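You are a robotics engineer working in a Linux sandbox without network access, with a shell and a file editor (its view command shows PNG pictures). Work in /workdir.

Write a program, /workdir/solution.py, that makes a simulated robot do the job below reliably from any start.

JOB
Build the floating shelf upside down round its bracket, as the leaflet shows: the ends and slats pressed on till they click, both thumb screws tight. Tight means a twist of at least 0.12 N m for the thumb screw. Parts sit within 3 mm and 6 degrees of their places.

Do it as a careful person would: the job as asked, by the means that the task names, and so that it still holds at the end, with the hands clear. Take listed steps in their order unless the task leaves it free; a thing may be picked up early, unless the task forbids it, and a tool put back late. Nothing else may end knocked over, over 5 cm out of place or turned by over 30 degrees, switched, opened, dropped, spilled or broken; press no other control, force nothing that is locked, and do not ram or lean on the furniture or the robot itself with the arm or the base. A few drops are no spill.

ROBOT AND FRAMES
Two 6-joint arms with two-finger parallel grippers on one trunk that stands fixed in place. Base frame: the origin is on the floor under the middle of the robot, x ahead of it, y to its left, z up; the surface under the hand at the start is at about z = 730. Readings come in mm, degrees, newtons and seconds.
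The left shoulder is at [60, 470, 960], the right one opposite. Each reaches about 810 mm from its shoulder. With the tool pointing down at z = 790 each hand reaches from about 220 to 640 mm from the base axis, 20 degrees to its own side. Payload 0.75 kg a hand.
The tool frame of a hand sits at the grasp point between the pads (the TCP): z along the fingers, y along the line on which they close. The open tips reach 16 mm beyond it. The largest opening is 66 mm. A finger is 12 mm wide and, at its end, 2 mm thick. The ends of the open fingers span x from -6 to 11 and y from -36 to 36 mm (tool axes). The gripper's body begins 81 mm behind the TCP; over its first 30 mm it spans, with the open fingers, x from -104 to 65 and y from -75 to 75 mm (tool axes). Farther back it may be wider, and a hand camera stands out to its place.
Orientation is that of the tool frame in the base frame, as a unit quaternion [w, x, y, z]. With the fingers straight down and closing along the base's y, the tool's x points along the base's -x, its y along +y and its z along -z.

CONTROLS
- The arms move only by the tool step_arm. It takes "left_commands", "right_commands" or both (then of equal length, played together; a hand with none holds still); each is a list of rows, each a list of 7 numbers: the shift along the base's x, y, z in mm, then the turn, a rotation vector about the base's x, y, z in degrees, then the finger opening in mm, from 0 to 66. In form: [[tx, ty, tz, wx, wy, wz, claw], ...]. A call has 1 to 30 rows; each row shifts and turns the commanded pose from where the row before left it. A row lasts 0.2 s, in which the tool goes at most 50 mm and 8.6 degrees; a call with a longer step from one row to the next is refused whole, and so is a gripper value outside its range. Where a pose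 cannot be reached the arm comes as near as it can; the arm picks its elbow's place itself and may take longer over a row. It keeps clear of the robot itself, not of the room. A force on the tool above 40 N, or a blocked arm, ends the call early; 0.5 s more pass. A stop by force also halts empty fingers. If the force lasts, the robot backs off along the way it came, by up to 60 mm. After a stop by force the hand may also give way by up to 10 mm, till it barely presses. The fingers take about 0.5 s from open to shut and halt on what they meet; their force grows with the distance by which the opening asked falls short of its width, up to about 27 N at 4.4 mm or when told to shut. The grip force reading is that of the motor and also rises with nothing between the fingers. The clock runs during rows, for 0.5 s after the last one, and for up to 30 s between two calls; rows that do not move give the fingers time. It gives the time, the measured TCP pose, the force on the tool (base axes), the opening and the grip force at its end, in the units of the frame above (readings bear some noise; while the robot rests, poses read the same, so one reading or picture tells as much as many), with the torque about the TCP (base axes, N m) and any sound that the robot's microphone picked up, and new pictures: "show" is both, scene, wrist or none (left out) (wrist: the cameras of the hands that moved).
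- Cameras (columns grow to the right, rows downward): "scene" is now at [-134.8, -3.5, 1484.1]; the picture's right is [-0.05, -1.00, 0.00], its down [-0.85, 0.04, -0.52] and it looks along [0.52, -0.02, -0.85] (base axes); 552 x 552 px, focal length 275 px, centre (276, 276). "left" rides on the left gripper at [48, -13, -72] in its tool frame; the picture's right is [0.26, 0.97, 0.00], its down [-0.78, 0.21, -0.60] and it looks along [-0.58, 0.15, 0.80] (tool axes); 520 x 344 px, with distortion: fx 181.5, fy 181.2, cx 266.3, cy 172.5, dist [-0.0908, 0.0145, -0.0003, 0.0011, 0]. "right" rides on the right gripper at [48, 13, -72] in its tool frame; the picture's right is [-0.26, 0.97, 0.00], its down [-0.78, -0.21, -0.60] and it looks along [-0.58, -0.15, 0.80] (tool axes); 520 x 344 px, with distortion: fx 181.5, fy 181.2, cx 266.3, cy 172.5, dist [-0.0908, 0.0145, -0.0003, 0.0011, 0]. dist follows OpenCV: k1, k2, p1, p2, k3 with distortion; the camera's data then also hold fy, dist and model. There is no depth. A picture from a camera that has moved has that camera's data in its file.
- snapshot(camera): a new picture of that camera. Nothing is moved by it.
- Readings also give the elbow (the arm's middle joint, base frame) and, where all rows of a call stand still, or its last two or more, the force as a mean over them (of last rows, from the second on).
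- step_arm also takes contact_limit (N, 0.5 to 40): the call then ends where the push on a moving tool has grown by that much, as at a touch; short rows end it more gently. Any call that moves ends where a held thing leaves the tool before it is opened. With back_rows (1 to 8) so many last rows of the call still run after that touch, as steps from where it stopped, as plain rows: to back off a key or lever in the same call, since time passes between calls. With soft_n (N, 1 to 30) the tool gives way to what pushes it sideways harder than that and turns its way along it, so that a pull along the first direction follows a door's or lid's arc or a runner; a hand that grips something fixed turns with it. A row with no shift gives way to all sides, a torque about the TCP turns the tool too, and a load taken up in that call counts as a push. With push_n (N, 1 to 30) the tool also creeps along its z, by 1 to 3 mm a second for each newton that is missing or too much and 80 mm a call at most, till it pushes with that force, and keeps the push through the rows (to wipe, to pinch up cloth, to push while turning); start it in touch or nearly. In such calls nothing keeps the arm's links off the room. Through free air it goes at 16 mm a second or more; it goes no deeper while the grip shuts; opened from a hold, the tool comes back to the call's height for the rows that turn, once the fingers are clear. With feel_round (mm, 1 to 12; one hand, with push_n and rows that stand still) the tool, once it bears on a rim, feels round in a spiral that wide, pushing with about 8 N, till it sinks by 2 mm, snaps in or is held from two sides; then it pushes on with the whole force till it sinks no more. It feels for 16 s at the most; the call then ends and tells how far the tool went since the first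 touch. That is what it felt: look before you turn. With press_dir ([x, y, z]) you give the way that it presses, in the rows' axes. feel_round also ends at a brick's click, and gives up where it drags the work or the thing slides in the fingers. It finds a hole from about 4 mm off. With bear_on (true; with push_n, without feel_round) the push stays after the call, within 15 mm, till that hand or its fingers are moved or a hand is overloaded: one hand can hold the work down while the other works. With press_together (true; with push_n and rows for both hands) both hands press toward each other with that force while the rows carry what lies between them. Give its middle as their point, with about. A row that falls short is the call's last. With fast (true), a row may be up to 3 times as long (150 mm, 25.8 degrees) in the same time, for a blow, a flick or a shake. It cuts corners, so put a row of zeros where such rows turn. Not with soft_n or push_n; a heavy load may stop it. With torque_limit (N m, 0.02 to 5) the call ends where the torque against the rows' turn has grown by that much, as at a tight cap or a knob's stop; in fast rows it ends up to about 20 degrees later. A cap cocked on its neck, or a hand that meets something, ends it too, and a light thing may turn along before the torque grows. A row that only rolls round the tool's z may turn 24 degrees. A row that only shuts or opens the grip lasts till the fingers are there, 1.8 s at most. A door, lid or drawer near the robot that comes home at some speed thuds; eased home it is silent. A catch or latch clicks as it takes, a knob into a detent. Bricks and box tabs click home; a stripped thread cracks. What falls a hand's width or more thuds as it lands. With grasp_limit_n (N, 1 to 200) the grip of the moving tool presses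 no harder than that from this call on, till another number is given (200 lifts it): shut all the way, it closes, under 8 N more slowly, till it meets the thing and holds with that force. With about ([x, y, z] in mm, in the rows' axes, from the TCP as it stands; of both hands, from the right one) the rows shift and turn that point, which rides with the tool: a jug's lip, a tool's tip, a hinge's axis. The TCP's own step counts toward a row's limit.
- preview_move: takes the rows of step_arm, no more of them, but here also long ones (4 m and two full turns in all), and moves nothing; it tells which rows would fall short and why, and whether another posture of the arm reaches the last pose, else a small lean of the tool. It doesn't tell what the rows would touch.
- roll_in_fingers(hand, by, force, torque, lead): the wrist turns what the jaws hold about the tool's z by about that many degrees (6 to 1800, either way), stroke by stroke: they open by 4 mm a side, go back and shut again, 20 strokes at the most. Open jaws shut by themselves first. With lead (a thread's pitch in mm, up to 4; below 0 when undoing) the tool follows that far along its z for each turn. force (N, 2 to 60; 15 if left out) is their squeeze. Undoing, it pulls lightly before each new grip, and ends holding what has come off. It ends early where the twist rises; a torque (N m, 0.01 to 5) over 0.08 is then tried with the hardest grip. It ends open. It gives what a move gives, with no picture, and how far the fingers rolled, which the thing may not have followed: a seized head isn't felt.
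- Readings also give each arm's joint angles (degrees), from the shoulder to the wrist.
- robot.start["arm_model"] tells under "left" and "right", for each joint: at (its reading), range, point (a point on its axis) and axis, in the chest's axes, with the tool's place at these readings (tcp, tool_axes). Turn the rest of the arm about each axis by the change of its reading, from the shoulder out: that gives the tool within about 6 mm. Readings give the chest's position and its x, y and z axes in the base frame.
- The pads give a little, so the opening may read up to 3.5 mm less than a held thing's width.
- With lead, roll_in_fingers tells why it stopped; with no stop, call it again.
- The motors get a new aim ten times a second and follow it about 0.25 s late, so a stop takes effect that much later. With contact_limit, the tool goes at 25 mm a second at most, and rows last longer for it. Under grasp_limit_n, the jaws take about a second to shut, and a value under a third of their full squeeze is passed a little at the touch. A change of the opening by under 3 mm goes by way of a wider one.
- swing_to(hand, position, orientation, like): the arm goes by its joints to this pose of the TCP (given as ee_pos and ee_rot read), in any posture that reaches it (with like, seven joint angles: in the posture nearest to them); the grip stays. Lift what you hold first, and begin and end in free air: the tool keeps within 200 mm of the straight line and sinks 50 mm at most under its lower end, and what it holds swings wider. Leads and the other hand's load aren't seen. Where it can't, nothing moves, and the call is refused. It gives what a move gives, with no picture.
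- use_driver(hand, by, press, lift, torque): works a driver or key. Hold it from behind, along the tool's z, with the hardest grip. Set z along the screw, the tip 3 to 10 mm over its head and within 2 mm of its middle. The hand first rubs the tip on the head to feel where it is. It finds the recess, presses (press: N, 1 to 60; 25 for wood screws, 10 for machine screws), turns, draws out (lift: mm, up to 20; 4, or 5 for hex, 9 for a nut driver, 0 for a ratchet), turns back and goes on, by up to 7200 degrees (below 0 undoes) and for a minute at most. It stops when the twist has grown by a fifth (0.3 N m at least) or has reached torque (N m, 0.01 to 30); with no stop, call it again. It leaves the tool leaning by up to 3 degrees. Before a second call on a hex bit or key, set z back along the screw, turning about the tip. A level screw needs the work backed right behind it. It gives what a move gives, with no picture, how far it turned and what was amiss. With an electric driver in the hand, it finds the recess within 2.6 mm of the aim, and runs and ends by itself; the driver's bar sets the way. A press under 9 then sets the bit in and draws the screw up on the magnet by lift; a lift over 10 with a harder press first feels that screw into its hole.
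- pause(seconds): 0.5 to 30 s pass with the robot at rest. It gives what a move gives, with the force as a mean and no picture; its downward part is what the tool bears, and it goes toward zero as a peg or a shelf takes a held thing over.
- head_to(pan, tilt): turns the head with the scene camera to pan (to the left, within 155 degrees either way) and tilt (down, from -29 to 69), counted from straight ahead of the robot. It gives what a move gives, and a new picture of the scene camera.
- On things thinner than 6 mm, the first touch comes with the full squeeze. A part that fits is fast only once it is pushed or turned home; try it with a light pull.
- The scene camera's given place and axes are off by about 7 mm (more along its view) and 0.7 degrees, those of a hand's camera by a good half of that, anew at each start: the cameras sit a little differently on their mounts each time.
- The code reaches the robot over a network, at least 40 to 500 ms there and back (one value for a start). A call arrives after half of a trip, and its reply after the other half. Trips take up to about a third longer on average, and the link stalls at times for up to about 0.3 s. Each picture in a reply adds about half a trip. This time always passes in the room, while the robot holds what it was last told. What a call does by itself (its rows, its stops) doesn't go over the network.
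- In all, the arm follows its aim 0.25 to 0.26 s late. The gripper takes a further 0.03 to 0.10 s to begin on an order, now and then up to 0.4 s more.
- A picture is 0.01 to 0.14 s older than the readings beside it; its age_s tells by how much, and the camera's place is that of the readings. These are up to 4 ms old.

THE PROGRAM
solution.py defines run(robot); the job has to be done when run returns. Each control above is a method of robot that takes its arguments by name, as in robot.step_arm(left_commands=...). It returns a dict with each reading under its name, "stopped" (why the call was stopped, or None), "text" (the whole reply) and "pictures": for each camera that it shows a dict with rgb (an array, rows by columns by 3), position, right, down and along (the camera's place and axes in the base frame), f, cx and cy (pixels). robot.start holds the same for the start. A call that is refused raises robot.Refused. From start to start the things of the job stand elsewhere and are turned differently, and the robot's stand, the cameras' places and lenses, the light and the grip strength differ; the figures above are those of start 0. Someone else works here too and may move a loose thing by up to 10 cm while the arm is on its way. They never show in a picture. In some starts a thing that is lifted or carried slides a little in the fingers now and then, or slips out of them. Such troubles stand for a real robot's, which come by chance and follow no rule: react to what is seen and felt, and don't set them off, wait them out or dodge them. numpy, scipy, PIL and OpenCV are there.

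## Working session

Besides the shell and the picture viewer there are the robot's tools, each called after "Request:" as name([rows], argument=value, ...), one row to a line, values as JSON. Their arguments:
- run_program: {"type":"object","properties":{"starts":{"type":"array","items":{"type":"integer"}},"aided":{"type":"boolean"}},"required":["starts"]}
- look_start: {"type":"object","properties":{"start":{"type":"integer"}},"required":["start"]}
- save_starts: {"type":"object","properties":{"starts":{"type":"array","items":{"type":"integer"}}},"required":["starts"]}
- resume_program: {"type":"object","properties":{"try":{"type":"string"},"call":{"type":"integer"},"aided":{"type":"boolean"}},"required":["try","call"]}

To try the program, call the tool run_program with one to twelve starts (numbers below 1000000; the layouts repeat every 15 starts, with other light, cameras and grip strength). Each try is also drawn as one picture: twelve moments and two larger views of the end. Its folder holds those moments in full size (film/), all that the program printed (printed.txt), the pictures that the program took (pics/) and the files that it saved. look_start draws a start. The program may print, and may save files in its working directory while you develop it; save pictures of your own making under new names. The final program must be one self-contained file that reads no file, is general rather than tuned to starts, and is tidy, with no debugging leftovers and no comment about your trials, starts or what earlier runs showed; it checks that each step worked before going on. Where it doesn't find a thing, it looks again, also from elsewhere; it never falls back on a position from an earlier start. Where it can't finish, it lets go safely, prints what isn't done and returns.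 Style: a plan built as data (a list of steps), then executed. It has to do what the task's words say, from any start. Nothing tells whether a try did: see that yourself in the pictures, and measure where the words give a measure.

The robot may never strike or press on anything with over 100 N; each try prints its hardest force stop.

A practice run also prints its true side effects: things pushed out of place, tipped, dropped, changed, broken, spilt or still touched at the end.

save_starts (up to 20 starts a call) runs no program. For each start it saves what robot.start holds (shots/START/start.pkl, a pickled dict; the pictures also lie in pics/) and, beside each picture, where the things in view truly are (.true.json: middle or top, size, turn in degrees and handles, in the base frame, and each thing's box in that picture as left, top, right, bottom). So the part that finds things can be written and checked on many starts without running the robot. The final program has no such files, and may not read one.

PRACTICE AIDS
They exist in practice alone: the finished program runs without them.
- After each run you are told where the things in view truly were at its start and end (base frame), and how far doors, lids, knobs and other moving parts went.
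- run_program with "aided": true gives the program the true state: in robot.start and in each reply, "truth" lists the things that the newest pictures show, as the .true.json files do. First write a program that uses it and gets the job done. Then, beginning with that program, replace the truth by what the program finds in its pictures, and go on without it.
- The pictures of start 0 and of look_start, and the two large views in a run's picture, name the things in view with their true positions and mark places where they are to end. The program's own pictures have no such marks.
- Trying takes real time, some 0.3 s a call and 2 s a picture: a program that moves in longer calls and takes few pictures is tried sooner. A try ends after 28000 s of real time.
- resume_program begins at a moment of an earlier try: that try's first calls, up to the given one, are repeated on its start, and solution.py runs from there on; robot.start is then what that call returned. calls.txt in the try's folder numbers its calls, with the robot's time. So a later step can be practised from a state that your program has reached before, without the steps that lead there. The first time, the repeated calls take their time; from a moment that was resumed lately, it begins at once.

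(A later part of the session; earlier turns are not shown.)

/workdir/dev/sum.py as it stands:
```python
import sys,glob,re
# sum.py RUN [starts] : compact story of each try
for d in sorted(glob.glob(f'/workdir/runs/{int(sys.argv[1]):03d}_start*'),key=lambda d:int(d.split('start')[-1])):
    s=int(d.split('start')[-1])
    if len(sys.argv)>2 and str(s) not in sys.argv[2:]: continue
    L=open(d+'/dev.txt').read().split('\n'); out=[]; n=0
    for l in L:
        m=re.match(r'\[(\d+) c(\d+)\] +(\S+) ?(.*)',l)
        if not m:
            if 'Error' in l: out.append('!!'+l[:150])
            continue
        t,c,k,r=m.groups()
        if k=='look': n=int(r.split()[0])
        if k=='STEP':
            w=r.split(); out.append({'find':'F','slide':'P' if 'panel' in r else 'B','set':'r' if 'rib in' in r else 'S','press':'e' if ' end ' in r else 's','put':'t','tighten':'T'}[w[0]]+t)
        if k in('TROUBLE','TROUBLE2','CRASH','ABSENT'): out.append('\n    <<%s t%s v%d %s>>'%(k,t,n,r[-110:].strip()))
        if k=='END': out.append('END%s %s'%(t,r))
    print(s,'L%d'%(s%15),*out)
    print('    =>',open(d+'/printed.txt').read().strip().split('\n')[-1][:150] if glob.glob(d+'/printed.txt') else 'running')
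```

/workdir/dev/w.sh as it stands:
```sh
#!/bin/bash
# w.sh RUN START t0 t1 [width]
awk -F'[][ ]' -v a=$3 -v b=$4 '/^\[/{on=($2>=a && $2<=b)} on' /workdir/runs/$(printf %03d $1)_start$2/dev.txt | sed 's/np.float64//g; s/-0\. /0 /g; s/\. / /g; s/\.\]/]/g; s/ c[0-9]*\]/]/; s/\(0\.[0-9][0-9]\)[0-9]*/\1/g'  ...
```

Request:
run_program(starts=[35,44,37,38,46,32,36,41,43,39,40,42], aided=true)

```text
start 35: the program ran to its end; ended at 1260 s after 777 calls; force stops 0; side effects: none; picture: runs/041_start35/film.png
truly, at the start (base frame, mm): notched rib middle [474.0, 41.0, 757.0], turned -162.0 degrees; notched rib middle [280.0, 69.0, 736.0], turned -119.0 degrees; notched rib middle [391.0, 353.0, 757.0], turned 86.0 degrees; long spar middle [475.0, 215.0, 755.0], turned 0.0 degrees; wall bracket middle [373.0, 0.0, 754.0], turned -90.0 degrees; shelf end piece middle [515.0, 285.0, 758.0], turned -92.0 degrees; shelf end piece middle [515.0, 345.0, 758.0], turned -88.0 degrees; plain slat middle [475.0, -338.0, 754.0], turned 0.0 degrees; drilled slat middle [475.0, -248.0, 754.0], turned 0.0 degrees; thumb screw middle [465.0, 405.0, 743.0], turned -159.0 degrees; thumb screw middle [656.0, 198.0, 745.0], turned 4.0 degrees; floating shelf parts board middle [475.0, 0.0, 746.0], turned -90.0 degrees; shelf top panel middle [574.0, 0.0, 763.0], turned -90.0 degrees
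truly, at the end (base frame, mm): long spar middle [470.0, -16.0, 765.0], turned -89.0 degrees; wall bracket middle [466.0, -17.0, 764.0], turned -89.0 degrees; shelf end piece middle [473.0, -179.0, 768.0], turned -89.0 degrees; plain slat middle [498.0, -15.0, 784.0], turned -89.0 degrees; drilled slat middle [442.0, -16.0, 784.0], turned -89.0 degrees; thumb screw middle [444.0, -126.0, 783.0], turned -44.0 degrees; thumb screw middle [440.0, 94.0, 783.0], turned 19.0 degrees; round foot middle [570.0, -495.0, 739.0], turned -90.0 degrees; finial collar middle [570.0, -575.0, 735.0], turned -90.0 degrees; ball bead middle [570.0, -665.0, 744.0], turned -90.0 degrees; tapered stem middle [660.0, -495.0, 741.0], turned -90.0 degrees; candle cup middle [660.0, -575.0, 747.0], turned -90.0 degrees; spacer ring middle [570.0, -745.0, 734.0], turned -90.0 degrees
The shelf is built, and both thumb screws are tight.

start 44: the program ran to its end; ended at 1350 s after 890 calls; force stops 0; side effects: none; picture: runs/041_start44/film.png
truly, at the start (base frame, mm): notched rib middle [326.0, 262.0, 757.0], turned -67.0 degrees; notched rib middle [231.0, 277.0, 736.0], turned -119.0 degrees; notched rib middle [339.0, 318.0, 757.0], turned 80.0 degrees; long spar middle [425.0, 165.0, 755.0], turned 0.0 degrees; wall bracket middle [323.0, -50.0, 754.0], turned -90.0 degrees; shelf end piece middle [433.0, 19.0, 758.0], turned 9.0 degrees; shelf end piece middle [453.0, 330.0, 758.0], turned -57.0 degrees; plain slat middle [425.0, -388.0, 754.0], turned 0.0 degrees; drilled slat middle [425.0, -298.0, 754.0], turned 0.0 degrees; thumb screw middle [554.0, 210.0, 757.0], turned -107.0 degrees; thumb screw middle [399.0, 115.0, 754.0], turned 2.0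 degrees; floating shelf parts board middle [425.0, -50.0, 746.0], turned -90.0 degrees; shelf top panel middle [524.0, -50.0, 763.0], turned -90.0 degrees
truly, at the end (base frame, mm): long spar middle [429.0, -62.0, 765.0], turned -86.0 degrees; wall bracket middle [424.0, -61.0, 764.0], turned -86.0 degrees; shelf end piece middle [440.0, -224.0, 768.0], turned -86.0 degrees; plain slat middle [458.0, -60.0, 784.0], turned -86.0 degrees; drilled slat middle [402.0, -64.0, 784.0], turned -86.0 degrees; thumb screw middle [395.0, 46.0, 783.0], turned -176.0 degrees; thumb screw middle [409.0, -173.0, 783.0], turned -8.0 degrees; round foot middle [520.0, -545.0, 739.0], turned -90.0 degrees; finial collar middle [520.0, -625.0, 735.0], turned -90.0 degrees; ball bead middle [520.0, -715.0, 744.0], turned -90.0 degrees; tapered stem middle [610.0, -545.0, 741.0], turned -90.0 degrees; candle cup middle [610.0, -625.0, 747.0], turned -90.0 degrees
Could not put the right thumb screw in: the fingers missed the thumb screw
Could not put the right thumb screw in: the fingers missed the thumb screw
Could not put the left thumb screw in: the fingers missed the thumb screw
The shelf is built, and both thumb screws are tight.

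start 37: the program ran to its end; ended at 1456 s after 795 calls; force stops 0; side effects: none; picture: runs/041_start37/film.png
truly, at the start (base frame, mm): notched rib middle [381.0, 175.0, 757.0], turned 118.0 degrees; notched rib middle [371.0, 240.0, 757.0], turned 89.0 degrees; notched rib middle [404.0, 278.0, 757.0], turned -92.0 degrees; long spar middle [475.0, 115.0, 755.0], turned 0.0 degrees; wall bracket middle [376.0, -70.0, 754.0], turned -93.0 degrees; shelf end piece middle [547.0, 161.0, 758.0], turned 86.0 degrees; shelf end piece middle [515.0, 245.0, 758.0], turned -88.0 degrees; plain slat middle [475.0, -438.0, 754.0], turned 0.0 degrees; drilled slat middle [475.0, -348.0, 754.0], turned 0.0 degrees; thumb screw middle [645.0, 294.0, 754.0], turned 131.0 degrees; floating shelf parts board middle [475.0, -100.0, 746.0], turned -90.0 degrees; shelf top panel middle [574.0, -100.0, 763.0], turned -90.0 degrees
truly, at the end (base frame, mm): long spar middle [492.0, -62.0, 765.0], turned -91.0 degrees; wall bracket middle [489.0, -61.0, 764.0], turned -91.0 degrees; shelf end piece middle [490.0, -224.0, 768.0], turned -90.0 degrees; shelf end piece middle [494.0, 102.0, 768.0], turned -91.0 degrees; plain slat middle [520.0, -61.0, 784.0], turned -91.0 degrees; drilled slat middle [464.0, -61.0, 784.0], turned -91.0 degrees; thumb screw middle [528.0, 146.0, 747.0], turned 133.0 degrees; round foot middle [570.0, -595.0, 739.0], turned -90.0 degrees; finial collar middle [570.0, -675.0, 735.0], turned -90.0 degrees; ball bead middle [570.0, -765.0, 744.0], turned -90.0 degrees
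Could not stand the thumb screws safely: the thumb screw did not find its hole
Could not stand the thumb screws safely: the thumb screw is not seen in its place
Could not put the right thumb screw in: the thumb screw did not find its hole
While freeing a hand: the thumb screw is not where it was
Could not put the right thumb screw in: the left arm was stopped: stopped in row 13 (left hand): the held thing left the tool; the commanded pose is now the measured one
Could not put the right thumb screw in: no hand can bring the thumb screw to its place
Could not put the right thumb screw in: no hand can bring the thumb screw to its place
Could not put the right thumb screw in: no hand can bring the thumb screw to its place
Could not put the right thumb screw in: no hand can bring the thumb screw to its place
Not done: put the right thumb screw in; tighten the right thumb screw; put the left thumb screw in; tighten the left thumb screw

start 38: the program ran to its end; ended at 2013 s after 964 calls; force stops 0; side effects: none; picture: runs/041_start38/film.png
truly, at the start (base frame, mm): notched rib middle [464.0, 191.0, 757.0], turned -179.0 degrees; notched rib middle [374.0, 168.0, 757.0], turned -90.0 degrees; notched rib middle [348.0, 247.0, 757.0], turned -103.0 degrees; long spar middle [475.0, 65.0, 755.0], turned 0.0 degrees; wall bracket middle [373.0, -150.0, 754.0], turned -90.0 degrees; shelf end piece middle [494.0, 110.0, 758.0], turned -92.0 degrees; shelf end piece middle [530.0, 214.0, 758.0], turned -35.0 degrees; plain slat middle [475.0, -488.0, 754.0], turned 0.0 degrees; drilled slat middle [475.0, -398.0, 754.0], turned 0.0 degrees; thumb screw middle [451.0, -75.0, 754.0], turned 1.0 degrees; thumb screw middle [639.0, 179.0,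 758.0], turned -93.0 degrees; floating shelf parts board middle [475.0, -150.0, 746.0], turned -90.0 degrees; shelf top panel middle [574.0, -150.0, 763.0], turned -90.0 degrees
truly, at the end (base frame, mm): wall bracket middle [483.0, -185.0, 764.0], turned -91.0 degrees; shelf end piece middle [484.0, -347.0, 768.0], turned -91.0 degrees; shelf end piece middle [492.0, -21.0, 768.0], turned -92.0 degrees; plain slat middle [516.0, -185.0, 784.0], turned -92.0 degrees; drilled slat middle [460.0, -183.0, 784.0], turned 88.0 degrees; thumb screw middle [457.0, -293.0, 783.0], turned 109.0 degrees; round foot middle [570.0, -645.0, 739.0], turned -90.0 degrees; finial collar middle [570.0, -725.0, 735.0], turned -90.0 degrees; shelf top panel middle [492.0, -184.0, 763.0], turned -92.0 degrees
Could not stand the thumb screws safely: the thumb screw did not find its hole
While freeing a hand: the left arm does not reach
Could not set the right rib in its groove: the rib rides on the rim of its groove
Could not put the right thumb screw in: the fingers missed the thumb screw
Could not put the left thumb screw in: no hand can bring the thumb screw to its place
Could not put the left thumb screw in: no hand can bring the thumb screw to its place
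Could not put the left thumb screw in: no hand can bring the thumb screw to its place
Could not put the left thumb screw in: no hand can bring the thumb screw to its place
Could not put the left thumb screw in: no hand can bring the thumb screw to its place
Could not put the left thumb screw in: no hand can bring the thumb screw to its place
Not done: put the left thumb screw in; tighten the left thumb screw

start 46: the program ran to its end; ended at 1066 s after 520 calls; force stops 0; side effects: none; picture: runs/041_start46/film.png
truly, at the start (base frame, mm): notched rib middle [415.0, 118.0, 757.0], turned 180.0 degrees; notched rib middle [324.0, 368.0, 757.0], turned -90.0 degrees; notched rib middle [305.0, 402.0, 757.0], turned -91.0 degrees; long spar middle [425.0, 265.0, 755.0], turned 0.0 degrees; wall bracket middle [323.0, 50.0, 754.0], turned -90.0 degrees; shelf end piece middle [318.0, 329.0, 758.0], turned -90.0 degrees; shelf end piece middle [465.0, 395.0, 758.0], turned -88.0 degrees; plain slat middle [425.0, -288.0, 754.0], turned 0.0 degrees; drilled slat middle [425.0, -198.0, 754.0], turned 0.0 degrees; thumb screw middle [414.0, 232.0, 754.0], turned 92.0 degrees; thumb screw middle [513.0, 439.0, 754.0], turned -55.0 degrees; floating shelf parts board middle [425.0, 50.0, 746.0], turned -90.0 degrees; shelf top panel middle [524.0, 50.0, 763.0], turned -90.0 degrees; floating shelf leaflet middle [752.0, 94.0, 863.0], turned -96.0 degrees
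truly, at the end (base frame, mm): notched rib middle [461.0, -3.0, 762.0], turned -89.0 degrees; notched rib middle [463.0, -63.0, 762.0], turned 91.0 degrees; notched rib middle [460.0, 57.0, 762.0], turned 91.0 degrees; long spar middle [462.0, -3.0, 765.0], turned 91.0 degrees; wall bracket middle [323.0, 50.0, 754.0], turned -90.0 degrees; shelf end piece middle [465.0, -165.0, 768.0], turned -89.0 degrees; shelf end piece middle [457.0, 160.0, 768.0], turned -89.0 degrees; plain slat middle [426.0, -288.0, 754.0], turned 0.0 degrees; drilled slat middle [426.0, -201.0, 754.0], turned 0.0 degrees; thumb screw middle [414.0, 232.0, 754.0], turned 92.0 degrees; thumb screw middle [513.0, 439.0, 754.0], turned -55.0 degrees; finial collar middle [520.0, -525.0, 735.0], turned -90.0 degrees; round foot middle [520.0, -445.0, 739.0], turned -90.0 degrees; ball bead middle [520.0, -615.0, 744.0], turned -90.0 degrees; spacer ring middle [520.0, -695.0, 734.0], turned -90.0 degrees; candle cup middle [610.0, -525.0, 747.0], turned -90.0 degrees
Could not slide the bracket through the spar: the bracket's arms did not find the windows
Could not slide the panel within reach of both hands: there is no other place for the drilled slat
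Could not slide the panel within reach of both hands: there is no other place for the drilled slat
Could not slide the panel within reach of both hands: there is no other place for the drilled slat
Could not slide the panel within reach of both hands: there is no other place for the drilled slat
Could not slide the panel within reach of both hands: there is no other place for the drilled slat
Could not slide the panel within reach of both hands: there is no other place for the drilled slat
Not done: slide the panel within reach of both hands; slide the bracket through the spar; press the plain slat on; press the drilled slat on; put the right thumb screw in; tighten the right thumb screw; put the left thumb screw in; tighten the left thumb screw

start 32: the program ran to its end; ended at 1671 s after 881 calls; force stops 0; side effects: none; picture: runs/041_start32/film.png
truly, at the start (base frame, mm): notched rib middle [370.0, 270.0, 757.0], turned -87.0 degrees; notched rib middle [374.0, 318.0, 757.0], turned -90.0 degrees; notched rib middle [378.0, 366.0, 757.0], turned -93.0 degrees; long spar middle [443.0, 221.0, 755.0], turned -178.0 degrees; wall bracket middle [373.0, 0.0, 754.0], turned -90.0 degrees; shelf end piece middle [515.0, 285.0, 758.0], turned -92.0 degrees; shelf end piece middle [555.0, 358.0, 758.0], turned 32.0 degrees; plain slat middle [475.0, -338.0, 754.0], turned 0.0 degrees; drilled slat middle [475.0, -248.0, 754.0], turned 0.0 degrees; thumb screw middle [484.0, 104.0, 754.0], turned -85.0 degrees; thumb screw middle [619.0, 295.0, 758.0], turned -90.0 degrees; floating shelf parts board middle [475.0, 0.0, 746.0], turned -90.0 degrees; shelf top panel middle [574.0, 0.0, 763.0], turned -90.0 degrees
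truly, at the end (base frame, mm): long spar middle [475.0, -16.0, 765.0], turned -85.0 degrees; wall bracket middle [471.0, -16.0, 764.0], turned -85.0 degrees; shelf end piece middle [488.0, -178.0, 768.0], turned 95.0 degrees; shelf end piece middle [462.0, 147.0, 768.0], turned 95.0 degrees; plain slat middle [503.0, -13.0, 784.0], turned -85.0 degrees; drilled slat middle [447.0, -18.0, 784.0], turned -85.0 degrees; thumb screw middle [456.0, -127.0, 783.0], turned -119.0 degrees; thumb screw middle [438.0, 92.0, 783.0], turned -37.0 degrees; round foot middle [570.0, -495.0, 739.0], turned -90.0 degrees; finial collar middle [570.0, -575.0, 735.0], turned -90.0 degrees; ball bead middle [570.0, -665.0, 744.0], turned -90.0 degrees; spacer ring middle [570.0, -745.0, 734.0], turned -90.0 degrees; tapered stem middle [660.0, -495.0, 741.0], turned -90.0 degrees; candle cup middle [660.0, -575.0, 747.0], turned -90.0 degrees
Could not press the left end on: the right arm was stopped: stopped in row 9 (right hand): the held thing left the tool; the commanded pose is now the measured one
Could not press the left end on: the left arm was stopped: stopped in row 11 (left hand): the held thing left the tool; the commanded pose is now the measured one
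Could not press the left end on: the left arm was stopped: stopped in row 9 (left hand): the held thing left the tool; the commanded pose is now the measured one
Could not put the right thumb screw in: the fingers missed the thumb screw
The shelf is built, and both thumb screws are tight.

start 36: the program ran to its end; ended at 1413 s after 744 calls; force stops 0; side effects: none; picture: runs/041_start36/film.png
truly, at the start (base frame, mm): notched rib middle [370.0, 170.0, 757.0], turned -87.0 degrees; notched rib middle [305.0, 268.0, 757.0], turned -7.0 degrees; notched rib middle [378.0, 266.0, 757.0], turned -93.0 degrees; long spar middle [475.0, 115.0, 755.0], turned 0.0 degrees; wall bracket middle [373.0, -100.0, 754.0], turned -90.0 degrees; shelf end piece middle [567.0, 298.0, 758.0], turned -89.0 degrees; shelf end piece middle [494.0, 187.0, 758.0], turned 80.0 degrees; plain slat middle [475.0, -438.0, 754.0], turned 0.0 degrees; drilled slat middle [475.0, -348.0, 754.0], turned 0.0 degrees; thumb screw middle [479.0, 294.0, 754.0], turned -11.0 degrees; thumb screw middle [545.0, 241.0, 754.0], turned 87.0 degrees; floating shelf parts board middle [475.0, -100.0, 746.0], turned -90.0 degrees; shelf top panel middle [574.0, -100.0, 763.0], turned -90.0 degrees
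truly, at the end (base frame, mm): long spar middle [490.0, -67.0, 765.0], turned -92.0 degrees; wall bracket middle [487.0, -66.0, 764.0], turned -92.0 degrees; shelf end piece middle [496.0, 96.0, 768.0], turned -92.0 degrees; shelf end piece middle [484.0, -230.0, 768.0], turned -92.0 degrees; plain slat middle [525.0, -159.0, 789.0], turned -73.0 degrees; drilled slat middle [475.0, -348.0, 754.0], turned 0.0 degrees; thumb screw middle [545.0, 241.0, 754.0], turned 87.0 degrees; round foot middle [570.0, -595.0, 739.0], turned -90.0 degrees; finial collar middle [570.0, -675.0, 735.0], turned -90.0 degrees
Could not find the parts: not found: rib
Could not press the plain slat on: the right arm was stopped: stopped in row 15 (right hand): the held thing left the tool; the commanded pose is now the measured one
Could not find the parts: not found: plain slat
Could not find the parts: not found: plain slat
Could not find the parts: not found: plain slat
Could not find the parts: not found: plain slat
Could not find the parts: not found: plain slat
Could not find the parts: not found: plain slat
Not done: find the parts; press the plain slat on; press the drilled slat on; put the right thumb screw in; tighten the right thumb screw; put the left thumb screw in; tighten the left thumb screw

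start 41: the program ran to its end; ended at 1401 s after 747 calls; force stops 5, the hardest at 47 N; side effects: none; picture: runs/041_start41/film.png
truly, at the start (base frame, mm): notched rib middle [320.0, 170.0, 757.0], turned -87.0 degrees; notched rib middle [324.0, 218.0, 757.0], turned -90.0 degrees; notched rib middle [482.0, 293.0, 757.0], turned -77.0 degrees; long spar middle [425.0, 115.0, 755.0], turned 0.0 degrees; wall bracket middle [323.0, -100.0, 754.0], turned -90.0 degrees; shelf end piece middle [465.0, 185.0, 758.0], turned -92.0 degrees; shelf end piece middle [465.0, 245.0, 758.0], turned -88.0 degrees; plain slat middle [425.0, -438.0, 754.0], turned 0.0 degrees; drilled slat middle [425.0, -348.0, 754.0], turned 0.0 degrees; thumb screw middle [649.0, 252.0, 745.0], turned -99.0 degrees; thumb screw middle [569.0, 195.0, 758.0], turned -90.0 degrees; floating shelf parts board middle [425.0, -100.0, 746.0], turned -90.0 degrees; shelf top panel middle [524.0, -100.0, 763.0], turned -90.0 degrees; floating shelf leaflet middle [748.0, -140.0, 863.0], turned -94.0 degrees
truly, at the end (base frame, mm): wall bracket middle [466.0, -61.0, 764.0], turned -92.0 degrees; shelf end piece middle [475.0, 102.0, 768.0], turned -92.0 degrees; plain slat middle [498.0, -62.0, 784.0], turned -92.0 degrees; drilled slat middle [442.0, -60.0, 784.0], turned -92.0 degrees; thumb screw middle [649.0, 252.0, 745.0], turned -99.0 degrees; thumb screw middle [570.0, 195.0, 758.0], turned -90.0 degrees; round foot middle [520.0, -595.0, 739.0], turned -90.0 degrees; finial collar middle [520.0, -675.0, 735.0], turned -90.0 degrees; tapered stem middle [610.0, -595.0, 741.0], turned -90.0 degrees; candle cup middle [610.0, -675.0, 747.0], turned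 -90.0 degrees
Could not press the drilled slat on: the right arm was stopped: stopped in row 5 (right hand): the held thing left the tool; the commanded pose is now the measured one
Could not find the parts: not found: drilled slat
Could not find the parts: not found: drilled slat
Could not find the parts: not found: drilled slat
Could not press the drilled slat on: the right arm was stopped: stopped in row 6 (right hand): the force on the tool passed its limit at 46 N (the readings are from after the stop); the commanded pose is now the measured one
Could not press the drilled slat on: the right arm was stopped: stopped in row 6 (right hand): the force on the tool passed its limit at 46 N (the readings are from after the stop); the commanded pose is now the measured one
Could not press the drilled slat on: the right arm was stopped: stopped in row 7 (right hand): the force on the tool passed its limit at 44 N (the readings are from after the stop); the commanded pose is now the measured one
Could not press the drilled slat on: the right arm was stopped: stopped in row 6 (right hand): the force on the tool passed its limit at 47 N (the readings are from after the stop); the commanded pose is now the measured one
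Could not press the drilled slat on: the right arm was stopped: stopped in row 6 (right hand): the force on the tool passed its limit at 47 N (the readings are from after the stop); the commanded pose is now the measured one
Not done: press the drilled slat on; put the right thumb screw in; tighten the right thumb screw; put the left thumb screw in; tighten the left thumb screw

start 43: the program ran to its end; ended at 2434 s after 1504 calls; force stops 0; side effects: none; picture: runs/041_start43/film.png
truly, at the start (base frame, mm): notched rib middle [304.0, 120.0, 757.0], turned 9.0 degrees; notched rib middle [322.0, 218.0, 757.0], turned 111.0 degrees; notched rib middle [378.0, 266.0, 757.0], turned -93.0 degrees; long spar middle [460.0, 56.0, 755.0], turned -93.0 degrees; wall bracket middle [373.0, -100.0, 754.0], turned -90.0 degrees; shelf end piece middle [525.0, 287.0, 758.0], turned -95.0 degrees; shelf end piece middle [547.0, 207.0, 758.0], turned 72.0 degrees; plain slat middle [475.0, -438.0, 754.0], turned 0.0 degrees; drilled slat middle [475.0, -348.0, 754.0], turned 0.0 degrees; thumb screw middle [605.0, 148.0, 754.0], turned -9.0 degrees; thumb screw middle [638.0, 299.0, 754.0], turned -89.0 degrees; floating shelf parts board middle [475.0, -100.0, 746.0], turned -90.0 degrees; shelf top panel middle [574.0, -100.0, 763.0], turned -90.0 degrees
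truly, at the end (base frame, mm): long spar middle [483.0, -49.0, 765.0], turned -86.0 degrees; wall bracket middle [478.0, -50.0, 764.0], turned -86.0 degrees; shelf end piece middle [471.0, 114.0, 768.0], turned -86.0 degrees; shelf end piece middle [496.0, -211.0, 768.0], turned -86.0 degrees; plain slat middle [511.0, -46.0, 784.0], turned -86.0 degrees; drilled slat middle [456.0, -51.0, 784.0], turned -86.0 degrees; thumb screw middle [447.0, 59.0, 783.0], turned -90.0 degrees; round foot middle [570.0, -595.0, 739.0], turned -90.0 degrees; finial collar middle [570.0, -675.0, 735.0], turned -90.0 degrees
Could not set the spar across the ribs: the spar is not where it was
Could not find the parts: not found: spar
Could not find the parts: not found: spar
Could not find the parts: not found: spar
Could not find the parts: not found: spar
Could not stand the thumb screws safely: the thumb screw is not seen in its place
Could not set the spar across the ribs: the spar is not where it was
Could not find the parts: not found: spar
Could not find the parts: not found: spar
Could not stand the thumb screws safely: the thumb screw did not find its hole
Could not slide the bracket through the spar: the bracket's arms did not find the windows
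Could not put the left thumb screw in: the thumb screw is not where it was
The shelf is built, and both thumb screws are tight.

start 39: the program ran to its end; ended at 1065 s after 675 calls; force stops 0; side effects: none; picture: runs/041_start39/film.png
truly, at the start (base frame, mm): notched rib middle [311.0, 85.0, 757.0], turned 92.0 degrees; notched rib middle [324.0, 218.0, 757.0], turned -90.0 degrees; notched rib middle [555.0, 297.0, 757.0], turned 93.0 degrees; long spar middle [425.0, 115.0, 755.0], turned 0.0 degrees; wall bracket middle [323.0, -100.0, 754.0], turned -90.0 degrees; shelf end piece middle [415.0, -144.0, 758.0], turned -157.0 degrees; shelf end piece middle [474.0, 195.0, 758.0], turned -76.0 degrees; plain slat middle [425.0, -438.0, 754.0], turned 0.0 degrees; drilled slat middle [425.0, -348.0, 754.0], turned 0.0 degrees; thumb screw middle [609.0, 181.0, 745.0], turned 46.0 degrees; thumb screw middle [604.0, 126.0, 745.0], turned 119.0 degrees; floating shelf parts board middle [425.0, -100.0, 746.0], turned -90.0 degrees; shelf top panel middle [524.0, -100.0, 763.0], turned -90.0 degrees
truly, at the end (base frame, mm): notched rib middle [448.0, -126.0, 762.0], turned 90.0 degrees; notched rib middle [448.0, -66.0, 762.0], turned 90.0 degrees; notched rib middle [448.0, -6.0, 762.0], turned 90.0 degrees; long spar middle [448.0, -66.0, 765.0], turned -90.0 degrees; wall bracket middle [444.0, -66.0, 764.0], turned -90.0 degrees; shelf end piece middle [447.0, -229.0, 768.0], turned 90.0 degrees; shelf end piece middle [449.0, 97.0, 768.0], turned -90.0 degrees; plain slat middle [476.0, -67.0, 784.0], turned -90.0 degrees; drilled slat middle [433.0, -139.0, 788.0], turned 152.0 degrees; thumb screw middle [609.0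, 181.0, 745.0], turned 46.0 degrees; thumb screw middle [604.0, 126.0, 745.0], turned 119.0 degrees; round foot middle [520.0, -595.0, 739.0], turned -90.0 degrees; finial collar middle [520.0, -675.0, 735.0], turned -90.0 degrees; tapered stem middle [610.0, -595.0, 741.0], turned -90.0 degrees; candle cup middle [610.0, -675.0, 747.0], turned -90.0 degrees
Could not press the drilled slat on: the right arm was stopped: stopped in row 30 (right hand): the held thing left the tool; the commanded pose is now the measured one
Could not find the parts: not found: drilled slat
Could not find the parts: not found: drilled slat
Could not find the parts: not found: drilled slat
Could not find the parts: not found: drilled slat
Could not find the parts: not found: drilled slat
Could not find the parts: not found: drilled slat
Not done: find the parts; press the drilled slat on; put the right thumb screw in; tighten the right thumb screw; put the left thumb screw in; tighten the left thumb screw

start 40: the program ran to its end; ended at 1528 s after 824 calls; force stops 0; side effects: none; picture: runs/041_start40/film.png
truly, at the start (base frame, mm): notched rib middle [370.0, 270.0, 757.0], turned -87.0 degrees; notched rib middle [349.0, 185.0, 757.0], turned 91.0 degrees; notched rib middle [378.0, 366.0, 757.0], turned -93.0 degrees; long spar middle [475.0, 215.0, 755.0], turned 0.0 degrees; wall bracket middle [441.0, -4.0, 751.0], turned -90.0 degrees; shelf end piece middle [490.0, 253.0, 758.0], turned -102.0 degrees; shelf end piece middle [515.0, 345.0, 758.0], turned -88.0 degrees; plain slat middle [475.0, -338.0, 754.0], turned 0.0 degrees; drilled slat middle [475.0, -248.0, 754.0], turned 0.0 degrees; thumb screw middle [696.0, 369.0, 745.0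], turned 42.0 degrees; thumb screw middle [329.0, 146.0, 754.0], turned -98.0 degrees; floating shelf parts board middle [475.0, 0.0, 746.0], turned -90.0 degrees; shelf top panel middle [574.0, 0.0, 763.0], turned -90.0 degrees
truly, at the end (base frame, mm): long spar middle [475.0, -35.0, 765.0], turned -86.0 degrees; wall bracket middle [471.0, -35.0, 764.0], turned -86.0 degrees; shelf end piece middle [486.0, -198.0, 768.0], turned -86.0 degrees; shelf end piece middle [465.0, 128.0, 768.0], turned -86.0 degrees; plain slat middle [503.0, -33.0, 784.0], turned -86.0 degrees; drilled slat middle [448.0, -37.0, 784.0], turned -86.0 degrees; thumb screw middle [454.0, -146.0, 783.0], turned -84.0 degrees; thumb screw middle [441.0, 73.0, 783.0], turned 122.0 degrees; round foot middle [570.0, -495.0, 739.0], turned -90.0 degrees; finial collar middle [570.0, -575.0, 735.0], turned -90.0 degrees; ball bead middle [570.0, -665.0, 744.0], turned -90.0 degrees; tapered stem middle [660.0, -495.0, 741.0], turned -90.0 degrees; spacer ring middle [570.0, -745.0, 734.0], turned -90.0 degrees; candle cup middle [660.0, -575.0, 747.0], turned -90.0 degrees
Could not put the left thumb screw in: the thumb screw is not where it was
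The shelf is built, and both thumb screws are tight.

start 42: the program ran to its end; ended at 1249 s after 753 calls; force stops 0; side effects: none; picture: runs/041_start42/film.png
truly, at the start (base frame, mm): notched rib middle [370.0, 220.0, 757.0], turned -87.0 degrees; notched rib middle [374.0, 268.0, 757.0], turned -90.0 degrees; notched rib middle [378.0, 316.0, 757.0], turned -93.0 degrees; long spar middle [475.0, 165.0, 755.0], turned 0.0 degrees; wall bracket middle [373.0, -50.0, 754.0], turned -90.0 degrees; shelf end piece middle [515.0, 235.0, 758.0], turned -92.0 degrees; shelf end piece middle [515.0, 295.0, 758.0], turned -88.0 degrees; plain slat middle [475.0, -388.0, 754.0], turned 0.0 degrees; drilled slat middle [475.0, -298.0, 754.0], turned 0.0 degrees; thumb screw middle [500.0, 348.0, 754.0], turned 158.0 degrees; thumb screw middle [576.0, 342.0, 754.0], turned -126.0 degrees; floating shelf parts board middle [475.0, -50.0, 746.0], turned -90.0 degrees; shelf top panel middle [574.0, -50.0, 763.0], turned -90.0 degrees
truly, at the end (base frame, mm): long spar middle [474.0, -58.0, 765.0], turned -89.0 degrees; wall bracket middle [469.0, -58.0, 764.0], turned -89.0 degrees; shelf end piece middle [476.0, -221.0, 768.0], turned 91.0 degrees; shelf end piece middle [472.0, 105.0, 768.0], turned -89.0 degrees; plain slat middle [502.0, -58.0, 784.0], turned -89.0 degrees; drilled slat middle [446.0, -58.0, 784.0], turned -89.0 degrees; thumb screw middle [447.0, -168.0, 783.0], turned 119.0 degrees; thumb screw middle [444.0, 52.0, 783.0], turned 18.0 degrees; round foot middle [570.0, -545.0, 739.0], turned -90.0 degrees; finial collar middle [570.0, -625.0, 735.0], turned -90.0 degrees; ball bead middle [570.0, -715.0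, 744.0], turned -90.0 degrees; tapered stem middle [660.0, -545.0, 741.0], turned -90.0 degrees
Could not put the right thumb screw in: the thumb screw is not where it was
The shelf is built, and both thumb screws are tight.
```

```bash
cd /workdir; tail -n 40 /tmp/mon.txt | awk 'NR%4==0'; python dev/sum.py 41 | cut -c1-210 | awk '{k=substr($0,index($0," v")+5,45); if(k!=p)print; p=k}'
```

```text
32 L2 F0 F51 P170 r263 r387 r448 S504 e574 e696 
    <<TROUBLE t721 v106 pped: stopped in row 9 (right hand): the held thing left the tool; the commanded pose is now the measured one>> F735 e749 
    <<TROUBLE t776 v113 pped: stopped in row 11 (left hand): the held thing left the tool; the commanded pose is now the measured one>> F790 e807 
    <<TROUBLE t830 v119 opped: stopped in row 9 (left hand): the held thing left the tool; the commanded pose is now the measured one>> F845 e861 B915 s995 s1084 t1172 
    <<TROUBLE t1201 v181 put the right thumb screw in the fingers missed the thumb screw>> t1215 T1267 t1422 T1475 END1670 cpu 157.05
    => The shelf is built, and both thumb screws are tight.
35 L5 F0 F40 P144 r253 r390 r441 S484 e544 e649 B694 s753 s824 t898 T940 t1082 T1128 END1259 cpu 155.45
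    => The shelf is built, and both thumb screws are tight.
36 L6 F0 F49 
    <<TROUBLE t165 v28 find the parts not found: rib>> F177 P217 r263 r395 P536 r568 S623 e690 e822 B878 s954 
    <<TROUBLE t980 v156 ped: stopped in row 15 (right hand): the held thing left the tool; the commanded pose is now the measured one>> F989 
    <<TROUBLE t1047 v172 find the parts not found: plain slat>> F1059 
    <<TROUBLE t1121 v188 find the parts not found: plain slat>> F1133 
    <<TROUBLE t1192 v204 find the parts not found: plain slat>> F1203 
    <<TROUBLE t1264 v220 find the parts not found: plain slat>> F1275 
    <<TROUBLE t1333 v236 find the parts not found: plain slat>> F1345 
    <<TROUBLE t1402 v252 find the parts not found: plain slat>> END1413 cpu 191.48
    => Not done: find the parts; press the plain slat on; press the drilled slat on; put the right thumb screw in; tighten the right thumb screw; put the leftail: cannot open '/tmp/mon.txt' for reading: No such file or directory
Traceback (most recent call last):
  File "/workdir/dev/sum.py", line 15, in <module>
    w=r.split(); out.append({'find':'F','slide':'P' if 'panel' in r else 'B','set':'r' if 'rib in' in r else 'S','press':'e' if ' end ' in r else 's','put':'t','tighten':'T'}[w[0]]+t)
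                            ~~~~~~~~~~~~~~~~~~~~~~~~~~~~~~~~~~~~~~~~~~~~~~~~~~~~~~~~~~~~~~~~~~~~~~~~~~~~~~~~~~~~~~~~~~~~~~~~~~~~~~~~~~~~~~~~~~~~~~~~~~~~~~~~~~~~~~~~~~~~~~~~~~^^^^^^
KeyError: 'stand'
```

```bash
cd /workdir; sed -i "s/'tighten':'T'}/'tighten':'T','stand':'Z'}/" dev/sum.py; python dev/sum.py 41 | cut -c1-170 | awk '{k=substr($0,index($0," v")+5,65); if(k!=p)print; p=k}' | sed 's/the commanded pose is now.*>>/>>/' | tail -n +16; for a in "41 36 954 990" "41 39 600 660" ; do dev/w.sh $a 200; done 2>&1 | head -40
```

```text
    <<TROUBLE t1333 v236 find the parts not found: plain slat>> F1345 
    <<TROUBLE t1402 v252 find the parts not found: plain slat>> END1413 cpu 191.48
    => Not done: find the parts; press the plain slat on; press the drilled slat on; put the right thumb screw in; tighten the right thumb screw; put the lef
37 L7 F0 F46 Z198 
    <<TROUBLE t264 v42 stand the thumb screws safely the thumb screw did not find its hole>> Z295 
    <<TROUBLE t356 v58 stand the thumb screws safely the thumb screw is not seen in its place>> F367 P395 r470 r599 r708 S764 e830 e948 B998 s1065 s1142 t1208 
    <<TROUBLE t1254 v208 put the right thumb screw in the thumb screw did not find its hole>> 
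    <<TROUBLE2 t1278 v213 the thumb screw is not where it was>> F1289 t1319 
    <<TROUBLE t1344 v223 pped: stopped in row 13 (left hand): the held thing left the tool; >> F1352 t1402 
    <<TROUBLE t1402 v232 put the right thumb screw in no hand can bring the thumb screw to its place>> t1419 
    => Not done: put the right thumb screw in; tighten the right thumb screw; put the left thumb screw in; tighten the left thumb screw
38 L8 F0 F55 Z194 
    <<TROUBLE t255 v35 stand the thumb screws safely the thumb screw did not find its hole>> 
    <<TROUBLE2 t269 v38 the left arm does not reach>> P284 
    <<ABSENT t383 v52 thumb screw>> F383 r550 
    <<TROUBLE t690 v100 set the right rib in its groove the rib rides on the rim of its groove>> r706 r758 r888 S1024 e1097 e1248 B1346 s1450 s1534 t1630 
    <<TROUBLE t1668 v238 put the right thumb screw in the fingers missed the thumb screw>> t1683 T1806 t1971 
    <<TROUBLE t1971 v281 put the left thumb screw in no hand can bring the thumb screw to its place>> t1983 
    => Not done: put the left thumb screw in; tighten the left thumb screw
39 L9 F0 F43 P148 r221 r268 r319 S363 e426 e475 B522 s583 s644 
    <<TROUBLE t674 v128 ped: stopped in row 30 (right hand): the held thing left the tool; >> F682 
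    <<TROUBLE t733 v144 find the parts not found: drilled slat>> F743 
    <<TROUBLE t793 v160 find the parts not found: drilled slat>> F803 
    <<TROUBLE t873 v179 find the parts not found: drilled slat>> F883 
    <<TROUBLE t936 v195 find the parts not found: drilled slat>> F946 
    <<TROUBLE t996 v211 find the parts not found: drilled slat>> F1007 
    <<TROUBLE t1055 v227 find the parts not found: drilled slat>> END1065 cpu 140.41
    => Not done: find the parts; press the drilled slat on; put the right thumb screw in; tighten the right thumb screw; put the left thumb screw in; tighten
40 L10 F0 F46 P156 r242 r373 r430 S479 e547 e652 B707 s773 s853 t923 T1031 t1187 
    <<TROUBLE t1203 v192 put the left thumb screw in the thumb screw is not where it was>> F1218 t1265 T1368 END1527 cpu 212.33
    => The shelf is built, and both thumb screws are tight.
41 L11 F0 F47 P195 r232 r361 r418 S469 e537 e685 B737 s823 s894 
    <<TROUBLE t932 v158 pped: stopped in row 5 (right hand): the held thing left the tool; >> F946 
    <<TROUBLE t1005 v174 find the parts not found: drilled slat>> F1017 
    <<TROUBLE t1074 v190 find the parts not found: drilled slat>> F1086 
    <<TROUBLE t1144 v206 find the parts not found: drilled slat>> F1155 s1169 
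    <<TROUBLE t1212 v213 l passed its limit at 46 N (the readings are from after the stop); >> s1226 
    <<TROUBLE t1300 v224 l passed its limit at 44 N (the readings are from after the stop); >> s1313 
    <<TROUBLE t1344 v229 l passed its limit at 47 N (the readings are from after the stop); >> s1357 
    => Not done: press the drilled slat on; put the right thumb screw in; tighten the right thumb screw; put the left thumb screw in; tighten the left thumb 
42 L12 F0 F42 P154 r192 r306 r358 S406 e465 e578 B625 s690 s762 t833 
    <<TROUBLE t845 v154 put the right thumb screw in the thumb screw is not where it was>> F859 t886 T930 t1066 T1112 END1248 cpu 156.62
    => The shelf is built, and both thumb screws are tight.
43 L13 F0 F40 P123 
    <<ABSENT t230 v43 drilled slat>> F230 r245 r297 r348 S393 
    <<TROUBLE t403 v74 set the spar across the ribs the spar is not where it was>> F413 
    <<TROUBLE t557 v105 find the parts not found: spar>> F566 
    <<TROUBLE t651 v127 find the parts not found: spar>> F663 
    <<TROUBLE t818 v161 find the parts not found: spar>> F830 
    <<TROUBLE t931 v186 find the parts not found: spar>> F943 Z955 
    <<TROUBLE t1006 v199 stand the thumb screws safely the thumb screw is not seen in its place>> F1018 S1044 
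    <<TROUBLE t1054 v207 set the spar across the ribs the spar is not where it was>> F1065 
    <<TROUBLE t1185 v235 find the parts not found: spar>> F1196 
    <<TROUBLE t1300 v260 find the parts not found: spar>> F1309 S1323 e1378 Z1474 
    <<TROUBLE t1524 v300 stand the thumb screws safely the thumb screw did not find its hole>> e1549 B1591 
    <<TROUBLE t1728 v349 slide the bracket through the spar the bracket's arms did not find the windows>> P1751 B1778 s1835 s1907 t1968 T2061 t2198 
    <<TROUBLE t2208 v448 put the left thumb screw in the thumb screw is not where it was>> F2219 t2248 T2291 END2433 cpu 290.87
    => The shelf is built, and both thumb screws are tight.
44 L14 F0 F41 Z129 P175 r301 r423 r472 S517 e574 e664 B707 s767 s837 t903 
    <<TROUBLE t926 v186 put the right thumb screw in the fingers missed the thumb screw>> t937 
    <<TROUBLE t1154 v222 put the left thumb screw in the fingers missed the thumb screw>> t1166 T1208 END1349 cpu 171.69
    => The shelf is built, and both thumb screws are tight.
46 L1 F0 F52 P178 r273 r329 r383 S438 e514 e638 B694 
    <<TROUBLE t879 v136 slide the bracket through the spar the bracket's arms did not find the windows>> P911 
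    <<TROUBLE t911 v141 slide the panel within reach of both hands there is no other place for the drilled slat>> P946 
    => Not done: slide the panel within reach of both hands; slide the bracket through the spar; press the plain slat on; press the drilled slat on; put the 
[954]  look 150 r 0.3s [0 0.1 -0.7 -0.2 0 0] P0.54/143 B0.44/301 panel:0.54/143[0.7 0.1 0 0 0 0] E[10.4 8.3 0] t0.0/0
[954]  look 151 r 0.4s [-0.1 0 -0.3 -0.1 0 0] P0.55/146 B0.45/300 panel:0.55/146[-0.1 1.6 0 0 0 -0] E[10.2 8.1 0] t0.0/0
[954]  look 152 r 0.2s [-0.1 0.1 -0.1 -0.1 0 -0] P0.55/145 B0.42/301 bracket:0.81/217[0 0.2 -1.8 0.1 1.8 -0] E[8.7 7.6 -1] t1.8/0
[954] FINAL bracket [-0.04 0.18 -1.8 0.07 1.77 -0.05] high -0.07 ((0.81), 217)
[954] STEP press the plain slat on
[954] LEG plain slat 2.83 right Stop [-6 0 17 178 0 28] [527.71 -60.31 781] 86.91
[960]  look 153 r 0.1s [-0.2 0.2 0.4 0.1 0.2 0.1] P0.00/0 B0.41/165 plain slat:0.87/107[0 -2.2 0 0 0 1] E[4.9 10.2 0] t0.0/0
[964]  look 154 r 0.2s [-0.2 -0.3 0.1 0.1 0 0.1] P0.56/47 B0.49/165 plain slat:0.66/162[0 0.1 0 0 0 0.2] E[4.9 10.2 0] t0.0/0
[967]  look 155 r 0.2s [0 -0.3 -0.1 0.1 0 -0] P0.00/0 B0.46/146 plain slat:0.71/173[-0.1 0.4 0 0 0 -0] E[5 9.8 0] t0.0/0
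[972] at plain slat [0.05 0.04 0.02 0.14 -0.03 0.1]
[976]  look 156 r 0.2s [0.1 -0.2 -0.2 0 0 0] P0.57/57 B0.77/37 plain slat:0.87/166[0 -0.1 -0.2 -0.3 0.3 0.2] E[4.3 9.6 -0.3] t0.4/0
[980]  >> step_arm stopped in row 15 (right hand): the held thing left the tool; the commanded pose is now the measured one
[980] TROUBLE press the plain slat on the right arm was stopped: stopped in row 15 (right hand): the held thing left the tool; the commanded pose is now the measured one 
[989] STEP find the parts
[601]  look 117 r 0.1s [0 0 0.3 0.1 0 0] P0.99/63 B0.83/13 plain slat:0.92/155[0 0.1 -0.2 0.2 -0.1 0] E[-2.7 -2 -0.2] t0.3/0
[605]  look 118 r 0.2s [-0.1 0.1 -1.1 -0.1 0.1 -0.1] P0.91/108 B0.57/321 panel:0.91/108[0.4 0.3 0 0 0 -0.2] E[-2.1 -1 0] t0.0/0 plain slat:0.75/157[0 -0.2 -0.1 0 0 0] E[-2.9 -0.4 1.2] t3.5/3
[607]  look 119 r 0.2s [0 0.1 0.2 -0.1 0.1 -0] P0.79/67 B0.56/310 plain slat:0.77/156[0 0.1 0.1 0.1 0.1 -0.2] E[-3.7 -1 1.6] t3.9/3
[609]  look 120 r 0.2s [0 -0.3 -0.2 0 0.2 -0] P0.73/117 B0.55/281 plain slat:0.79/154[0 0 0.1 0 0.1 -0] E[-3.2 -0.8 2.1] t3.5/3
[610] hover [0 -0.5 8] [0.77 -1.24 8.75]
[611]  bear (0, 0) 2.50 [0.9 -1 6.1 3.1 0.1 -0.1] p(470,-68,788)y-91t2
[614]  bear [0.85 -0.85] 3 [1.3 -1.4 5.8 3.2 0.1 -0.2] p(469,-67,788)y-91t2
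[616]  bear [1.41 -1.41] 3 [1.6 -1 5.9 3.4 0.1 -0.2] p(470,-67,788)y-91t3
[618]  bear [1.98 -1.98] 3 [1.8 -0.7 5.7 3.8 0.1 -0.1] p(470,-67,788)y-91t3
[620]  bear [2.4 -2.4] 3 [1.9 -0.2 5.7 3.5 0.2 -0.1] p(470,-67,788)y-91t2
[622]  bear [0.71 -0.71] 3 [2 0.1 5.5 3.5 0.2 -0.1] p(471,-67,788)y-91t2
[623]  bear [1.98 0.1] 2 [2.2 0 5.6 3.5 0.2 -0.1] p(471,-67,788)y-91t2
[628]  look 121 r 0.3s [-0.1 0 0 -0.1 0 -0] P0.78/148 B0.56/328 panel:0.78/148[4.9 1.2 0 0 0 0.9] E[-3.4 -2 0] t0.0/0
[628]  look 122 r 0.2s [0 -0.1 -0.2 -0.1 0 -0] P0.78/147 B0.52/327 plain slat:0.75/153[-0.2 -0.2 1.8 0 -0.1 0.2] E[-3.6 -1.9 0.8] t0.1/0
[628] FINAL plain slat [-0.15 -0.22 1.85 -0.03 -0.06 0.18] high 2.04 ((0.75), 153)
[633]  look 123 r 0.2s [-0.2 -0.2 0 0.1 -0.1 0.1] P0.84/71 B0.68/104 panel:0.84/71[0.5 -0.1 0 0 0 0] E[-2.9 -2.1 0] t0.0/0
[638] press 5 [-1.92 -0.24 1.67] s(476,-67,785)y-90t0 s(425,-348,754)y0t0
[640]  >> step_arm heard: snap
[640] press 9 [-1.72 -0.15 0.96] s(476,-67,784)y-90t0 s(425,-348,754)y0t0
[644]  look 124 r 0.3s [-0.2 0 -0.1 0 0 0.1] P0.81/72 B0.66/109 panel:0.81/72[-0.1 0.1 0 0 0 -0] E[-2.9 -2.1 0] t0.0/0
[644] STEP press the drilled slat on
[644] LEG drilled slat 1.23 right Stop [-4 0 18 180 0 0] [417.09 -68.05 781] 89.96
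[648]  look 125 r 0.2s [-0.3 -0.6 -0.4 0 0 -0.3] P0.95/39 B0.65/274 drilled slat:0.94/113[-0.9 0.4 0 0 0 0.2] E[-2.2 -2 0] t0.0/0
[657]  look 126 r 0.2s [-0.1 0.5 -0.2 0.3 -0.1 -0.1] P0.80/131 B0.81/161 drilled slat:0.95/142[-0.3 -0.1 0 0 0 -0.1] E[-2.5 -2 0] t0.0/0
[660]  look 127 r 0.1s [-0.1 0.2 0.1 0.1 -0.1 -0.1] P0.91/105 B0.75/108 drilled slat:0.96/155[0.1 -0.1 0 0 0 -0] E[-2.5 -2.1 0] t0.0/0
```

```bash
cd /workdir; head -3 runs/041_start36/calls.txt | cut -c1-300; for r in runs/04[01]_start*; do grep -B4 '>> .*held thing left' $r/dev.txt | grep -E '\] at |left the tool' | sed "s|^|${r#runs/} |" | cut -c1-110; done; echo; for r in runs/04[01]_start*; do echo -n "${r#runs/}: "; grep -E '\] at ' $r/dev.txt | awk '{printf "%s ",substr($4,1,2)}'; echo; done
```

```text
1 2.7 s step_arm
2 3.8 s swing_to
3 7.5 s step_arm
040_start18 [784 c508] at thumb screw [0.61 1.28 0.35 -0.33 -0.16 -0.05]
040_start18 [789 c512]  >> step_arm stopped in row 1 (left hand): the held thing left the tool; the commanded 
040_start19 [924 c603] at drilled slat [-0.03 0.33 0.26 0.03 0.07 0.25]
040_start19 [928 c605]  >> step_arm stopped in row 9 (right hand): the held thing left the tool; the commanded
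041_start32 [716 c355] at bracket [-0.23 -1.51 -1.07 0.27 -0.2 -0.05]
041_start32 [721 c357]  >> step_arm stopped in row 9 (right hand): the held thing left the tool; the commanded
041_start32 [768 c381] at end [-0.56 0.8 1.47 -0.38 -0.16 -0.04]
041_start32 [776 c385]  >> step_arm stopped in row 11 (left hand): the held thing left the tool; the commanded
041_start32 [826 c410] at end [-0.13 0.96 -1.14 -0.2 -0.1 -0.04]
041_start32 [830 c412]  >> step_arm stopped in row 9 (left hand): the held thing left the tool; the commanded 
041_start36 [972 c502] at plain slat [0.05 0.04 0.02 0.14 -0.03 0.1]
041_start36 [980 c506]  >> step_arm stopped in row 15 (right hand): the held thing left the tool; the commande
041_start37 [1336 c748] at thumb screw [-0.42 0.16 0.66 -0.11 0.15 -0.14]
041_start37 [1344 c752]  >> step_arm stopped in row 13 (left hand): the held thing left the tool; the commande
041_start39 [663 c427] at drilled slat [0.56 -0.39 -0.17 -0.09 0.3 -0.03]
041_start39 [674 c431]  >> step_arm stopped in row 30 (right hand): the held thing left the tool; the commande
041_start41 [932 c518]  >> step_arm heard: snap | stopped in row 5 (right hand): the held thing left the tool;

040_start18: ri pa ri ri ri sp en en en br pl dr th th th th 
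040_start19: en pa ri ri ri ri sp sp sp en en en br pl dr dr th th 
040_start20: ri pa ri ri 
040_start22: br pa ri ri ri ri ri ri sp en en en br pl dr th th 
040_start23: th pa ri ri ri ri ri ri sp en en br en br pl dr th th th 
040_start29: en th pa ri ri ri 
041_start32: th pa ri ri ri ri sp en en br en en en br pl dr th th th 
041_start35: ri br pa ri ri ri ri ri sp en en en br pl dr th th 
041_start36: pa ri ri ri ri pa ri sp en en en br pl 
041_start37: th th br pa ri ri ri ri ri sp en en en br pl dr th th 
041_start38: th th pa ri ri ri ri ri ri ri sp en en br en br pl dr th th th 
041_start39: en pa ri ri ri sp en en br pl dr 
041_start40: br pa ri ri ri ri sp en en en br pl dr th th th th 
041_start41: pa ri ri ri ri sp br en en en br pl dr 
041_start42: pa ri ri ri ri sp en en en br pl dr th th 
041_start43: sp pa ri ri ri th sp en en th en br pa br pl dr th th th 
041_start44: th en th pa ri ri ri ri ri sp en en en br pl dr th th th th th 
041_start46: ri pa ri ri ri sp en en en br 
```

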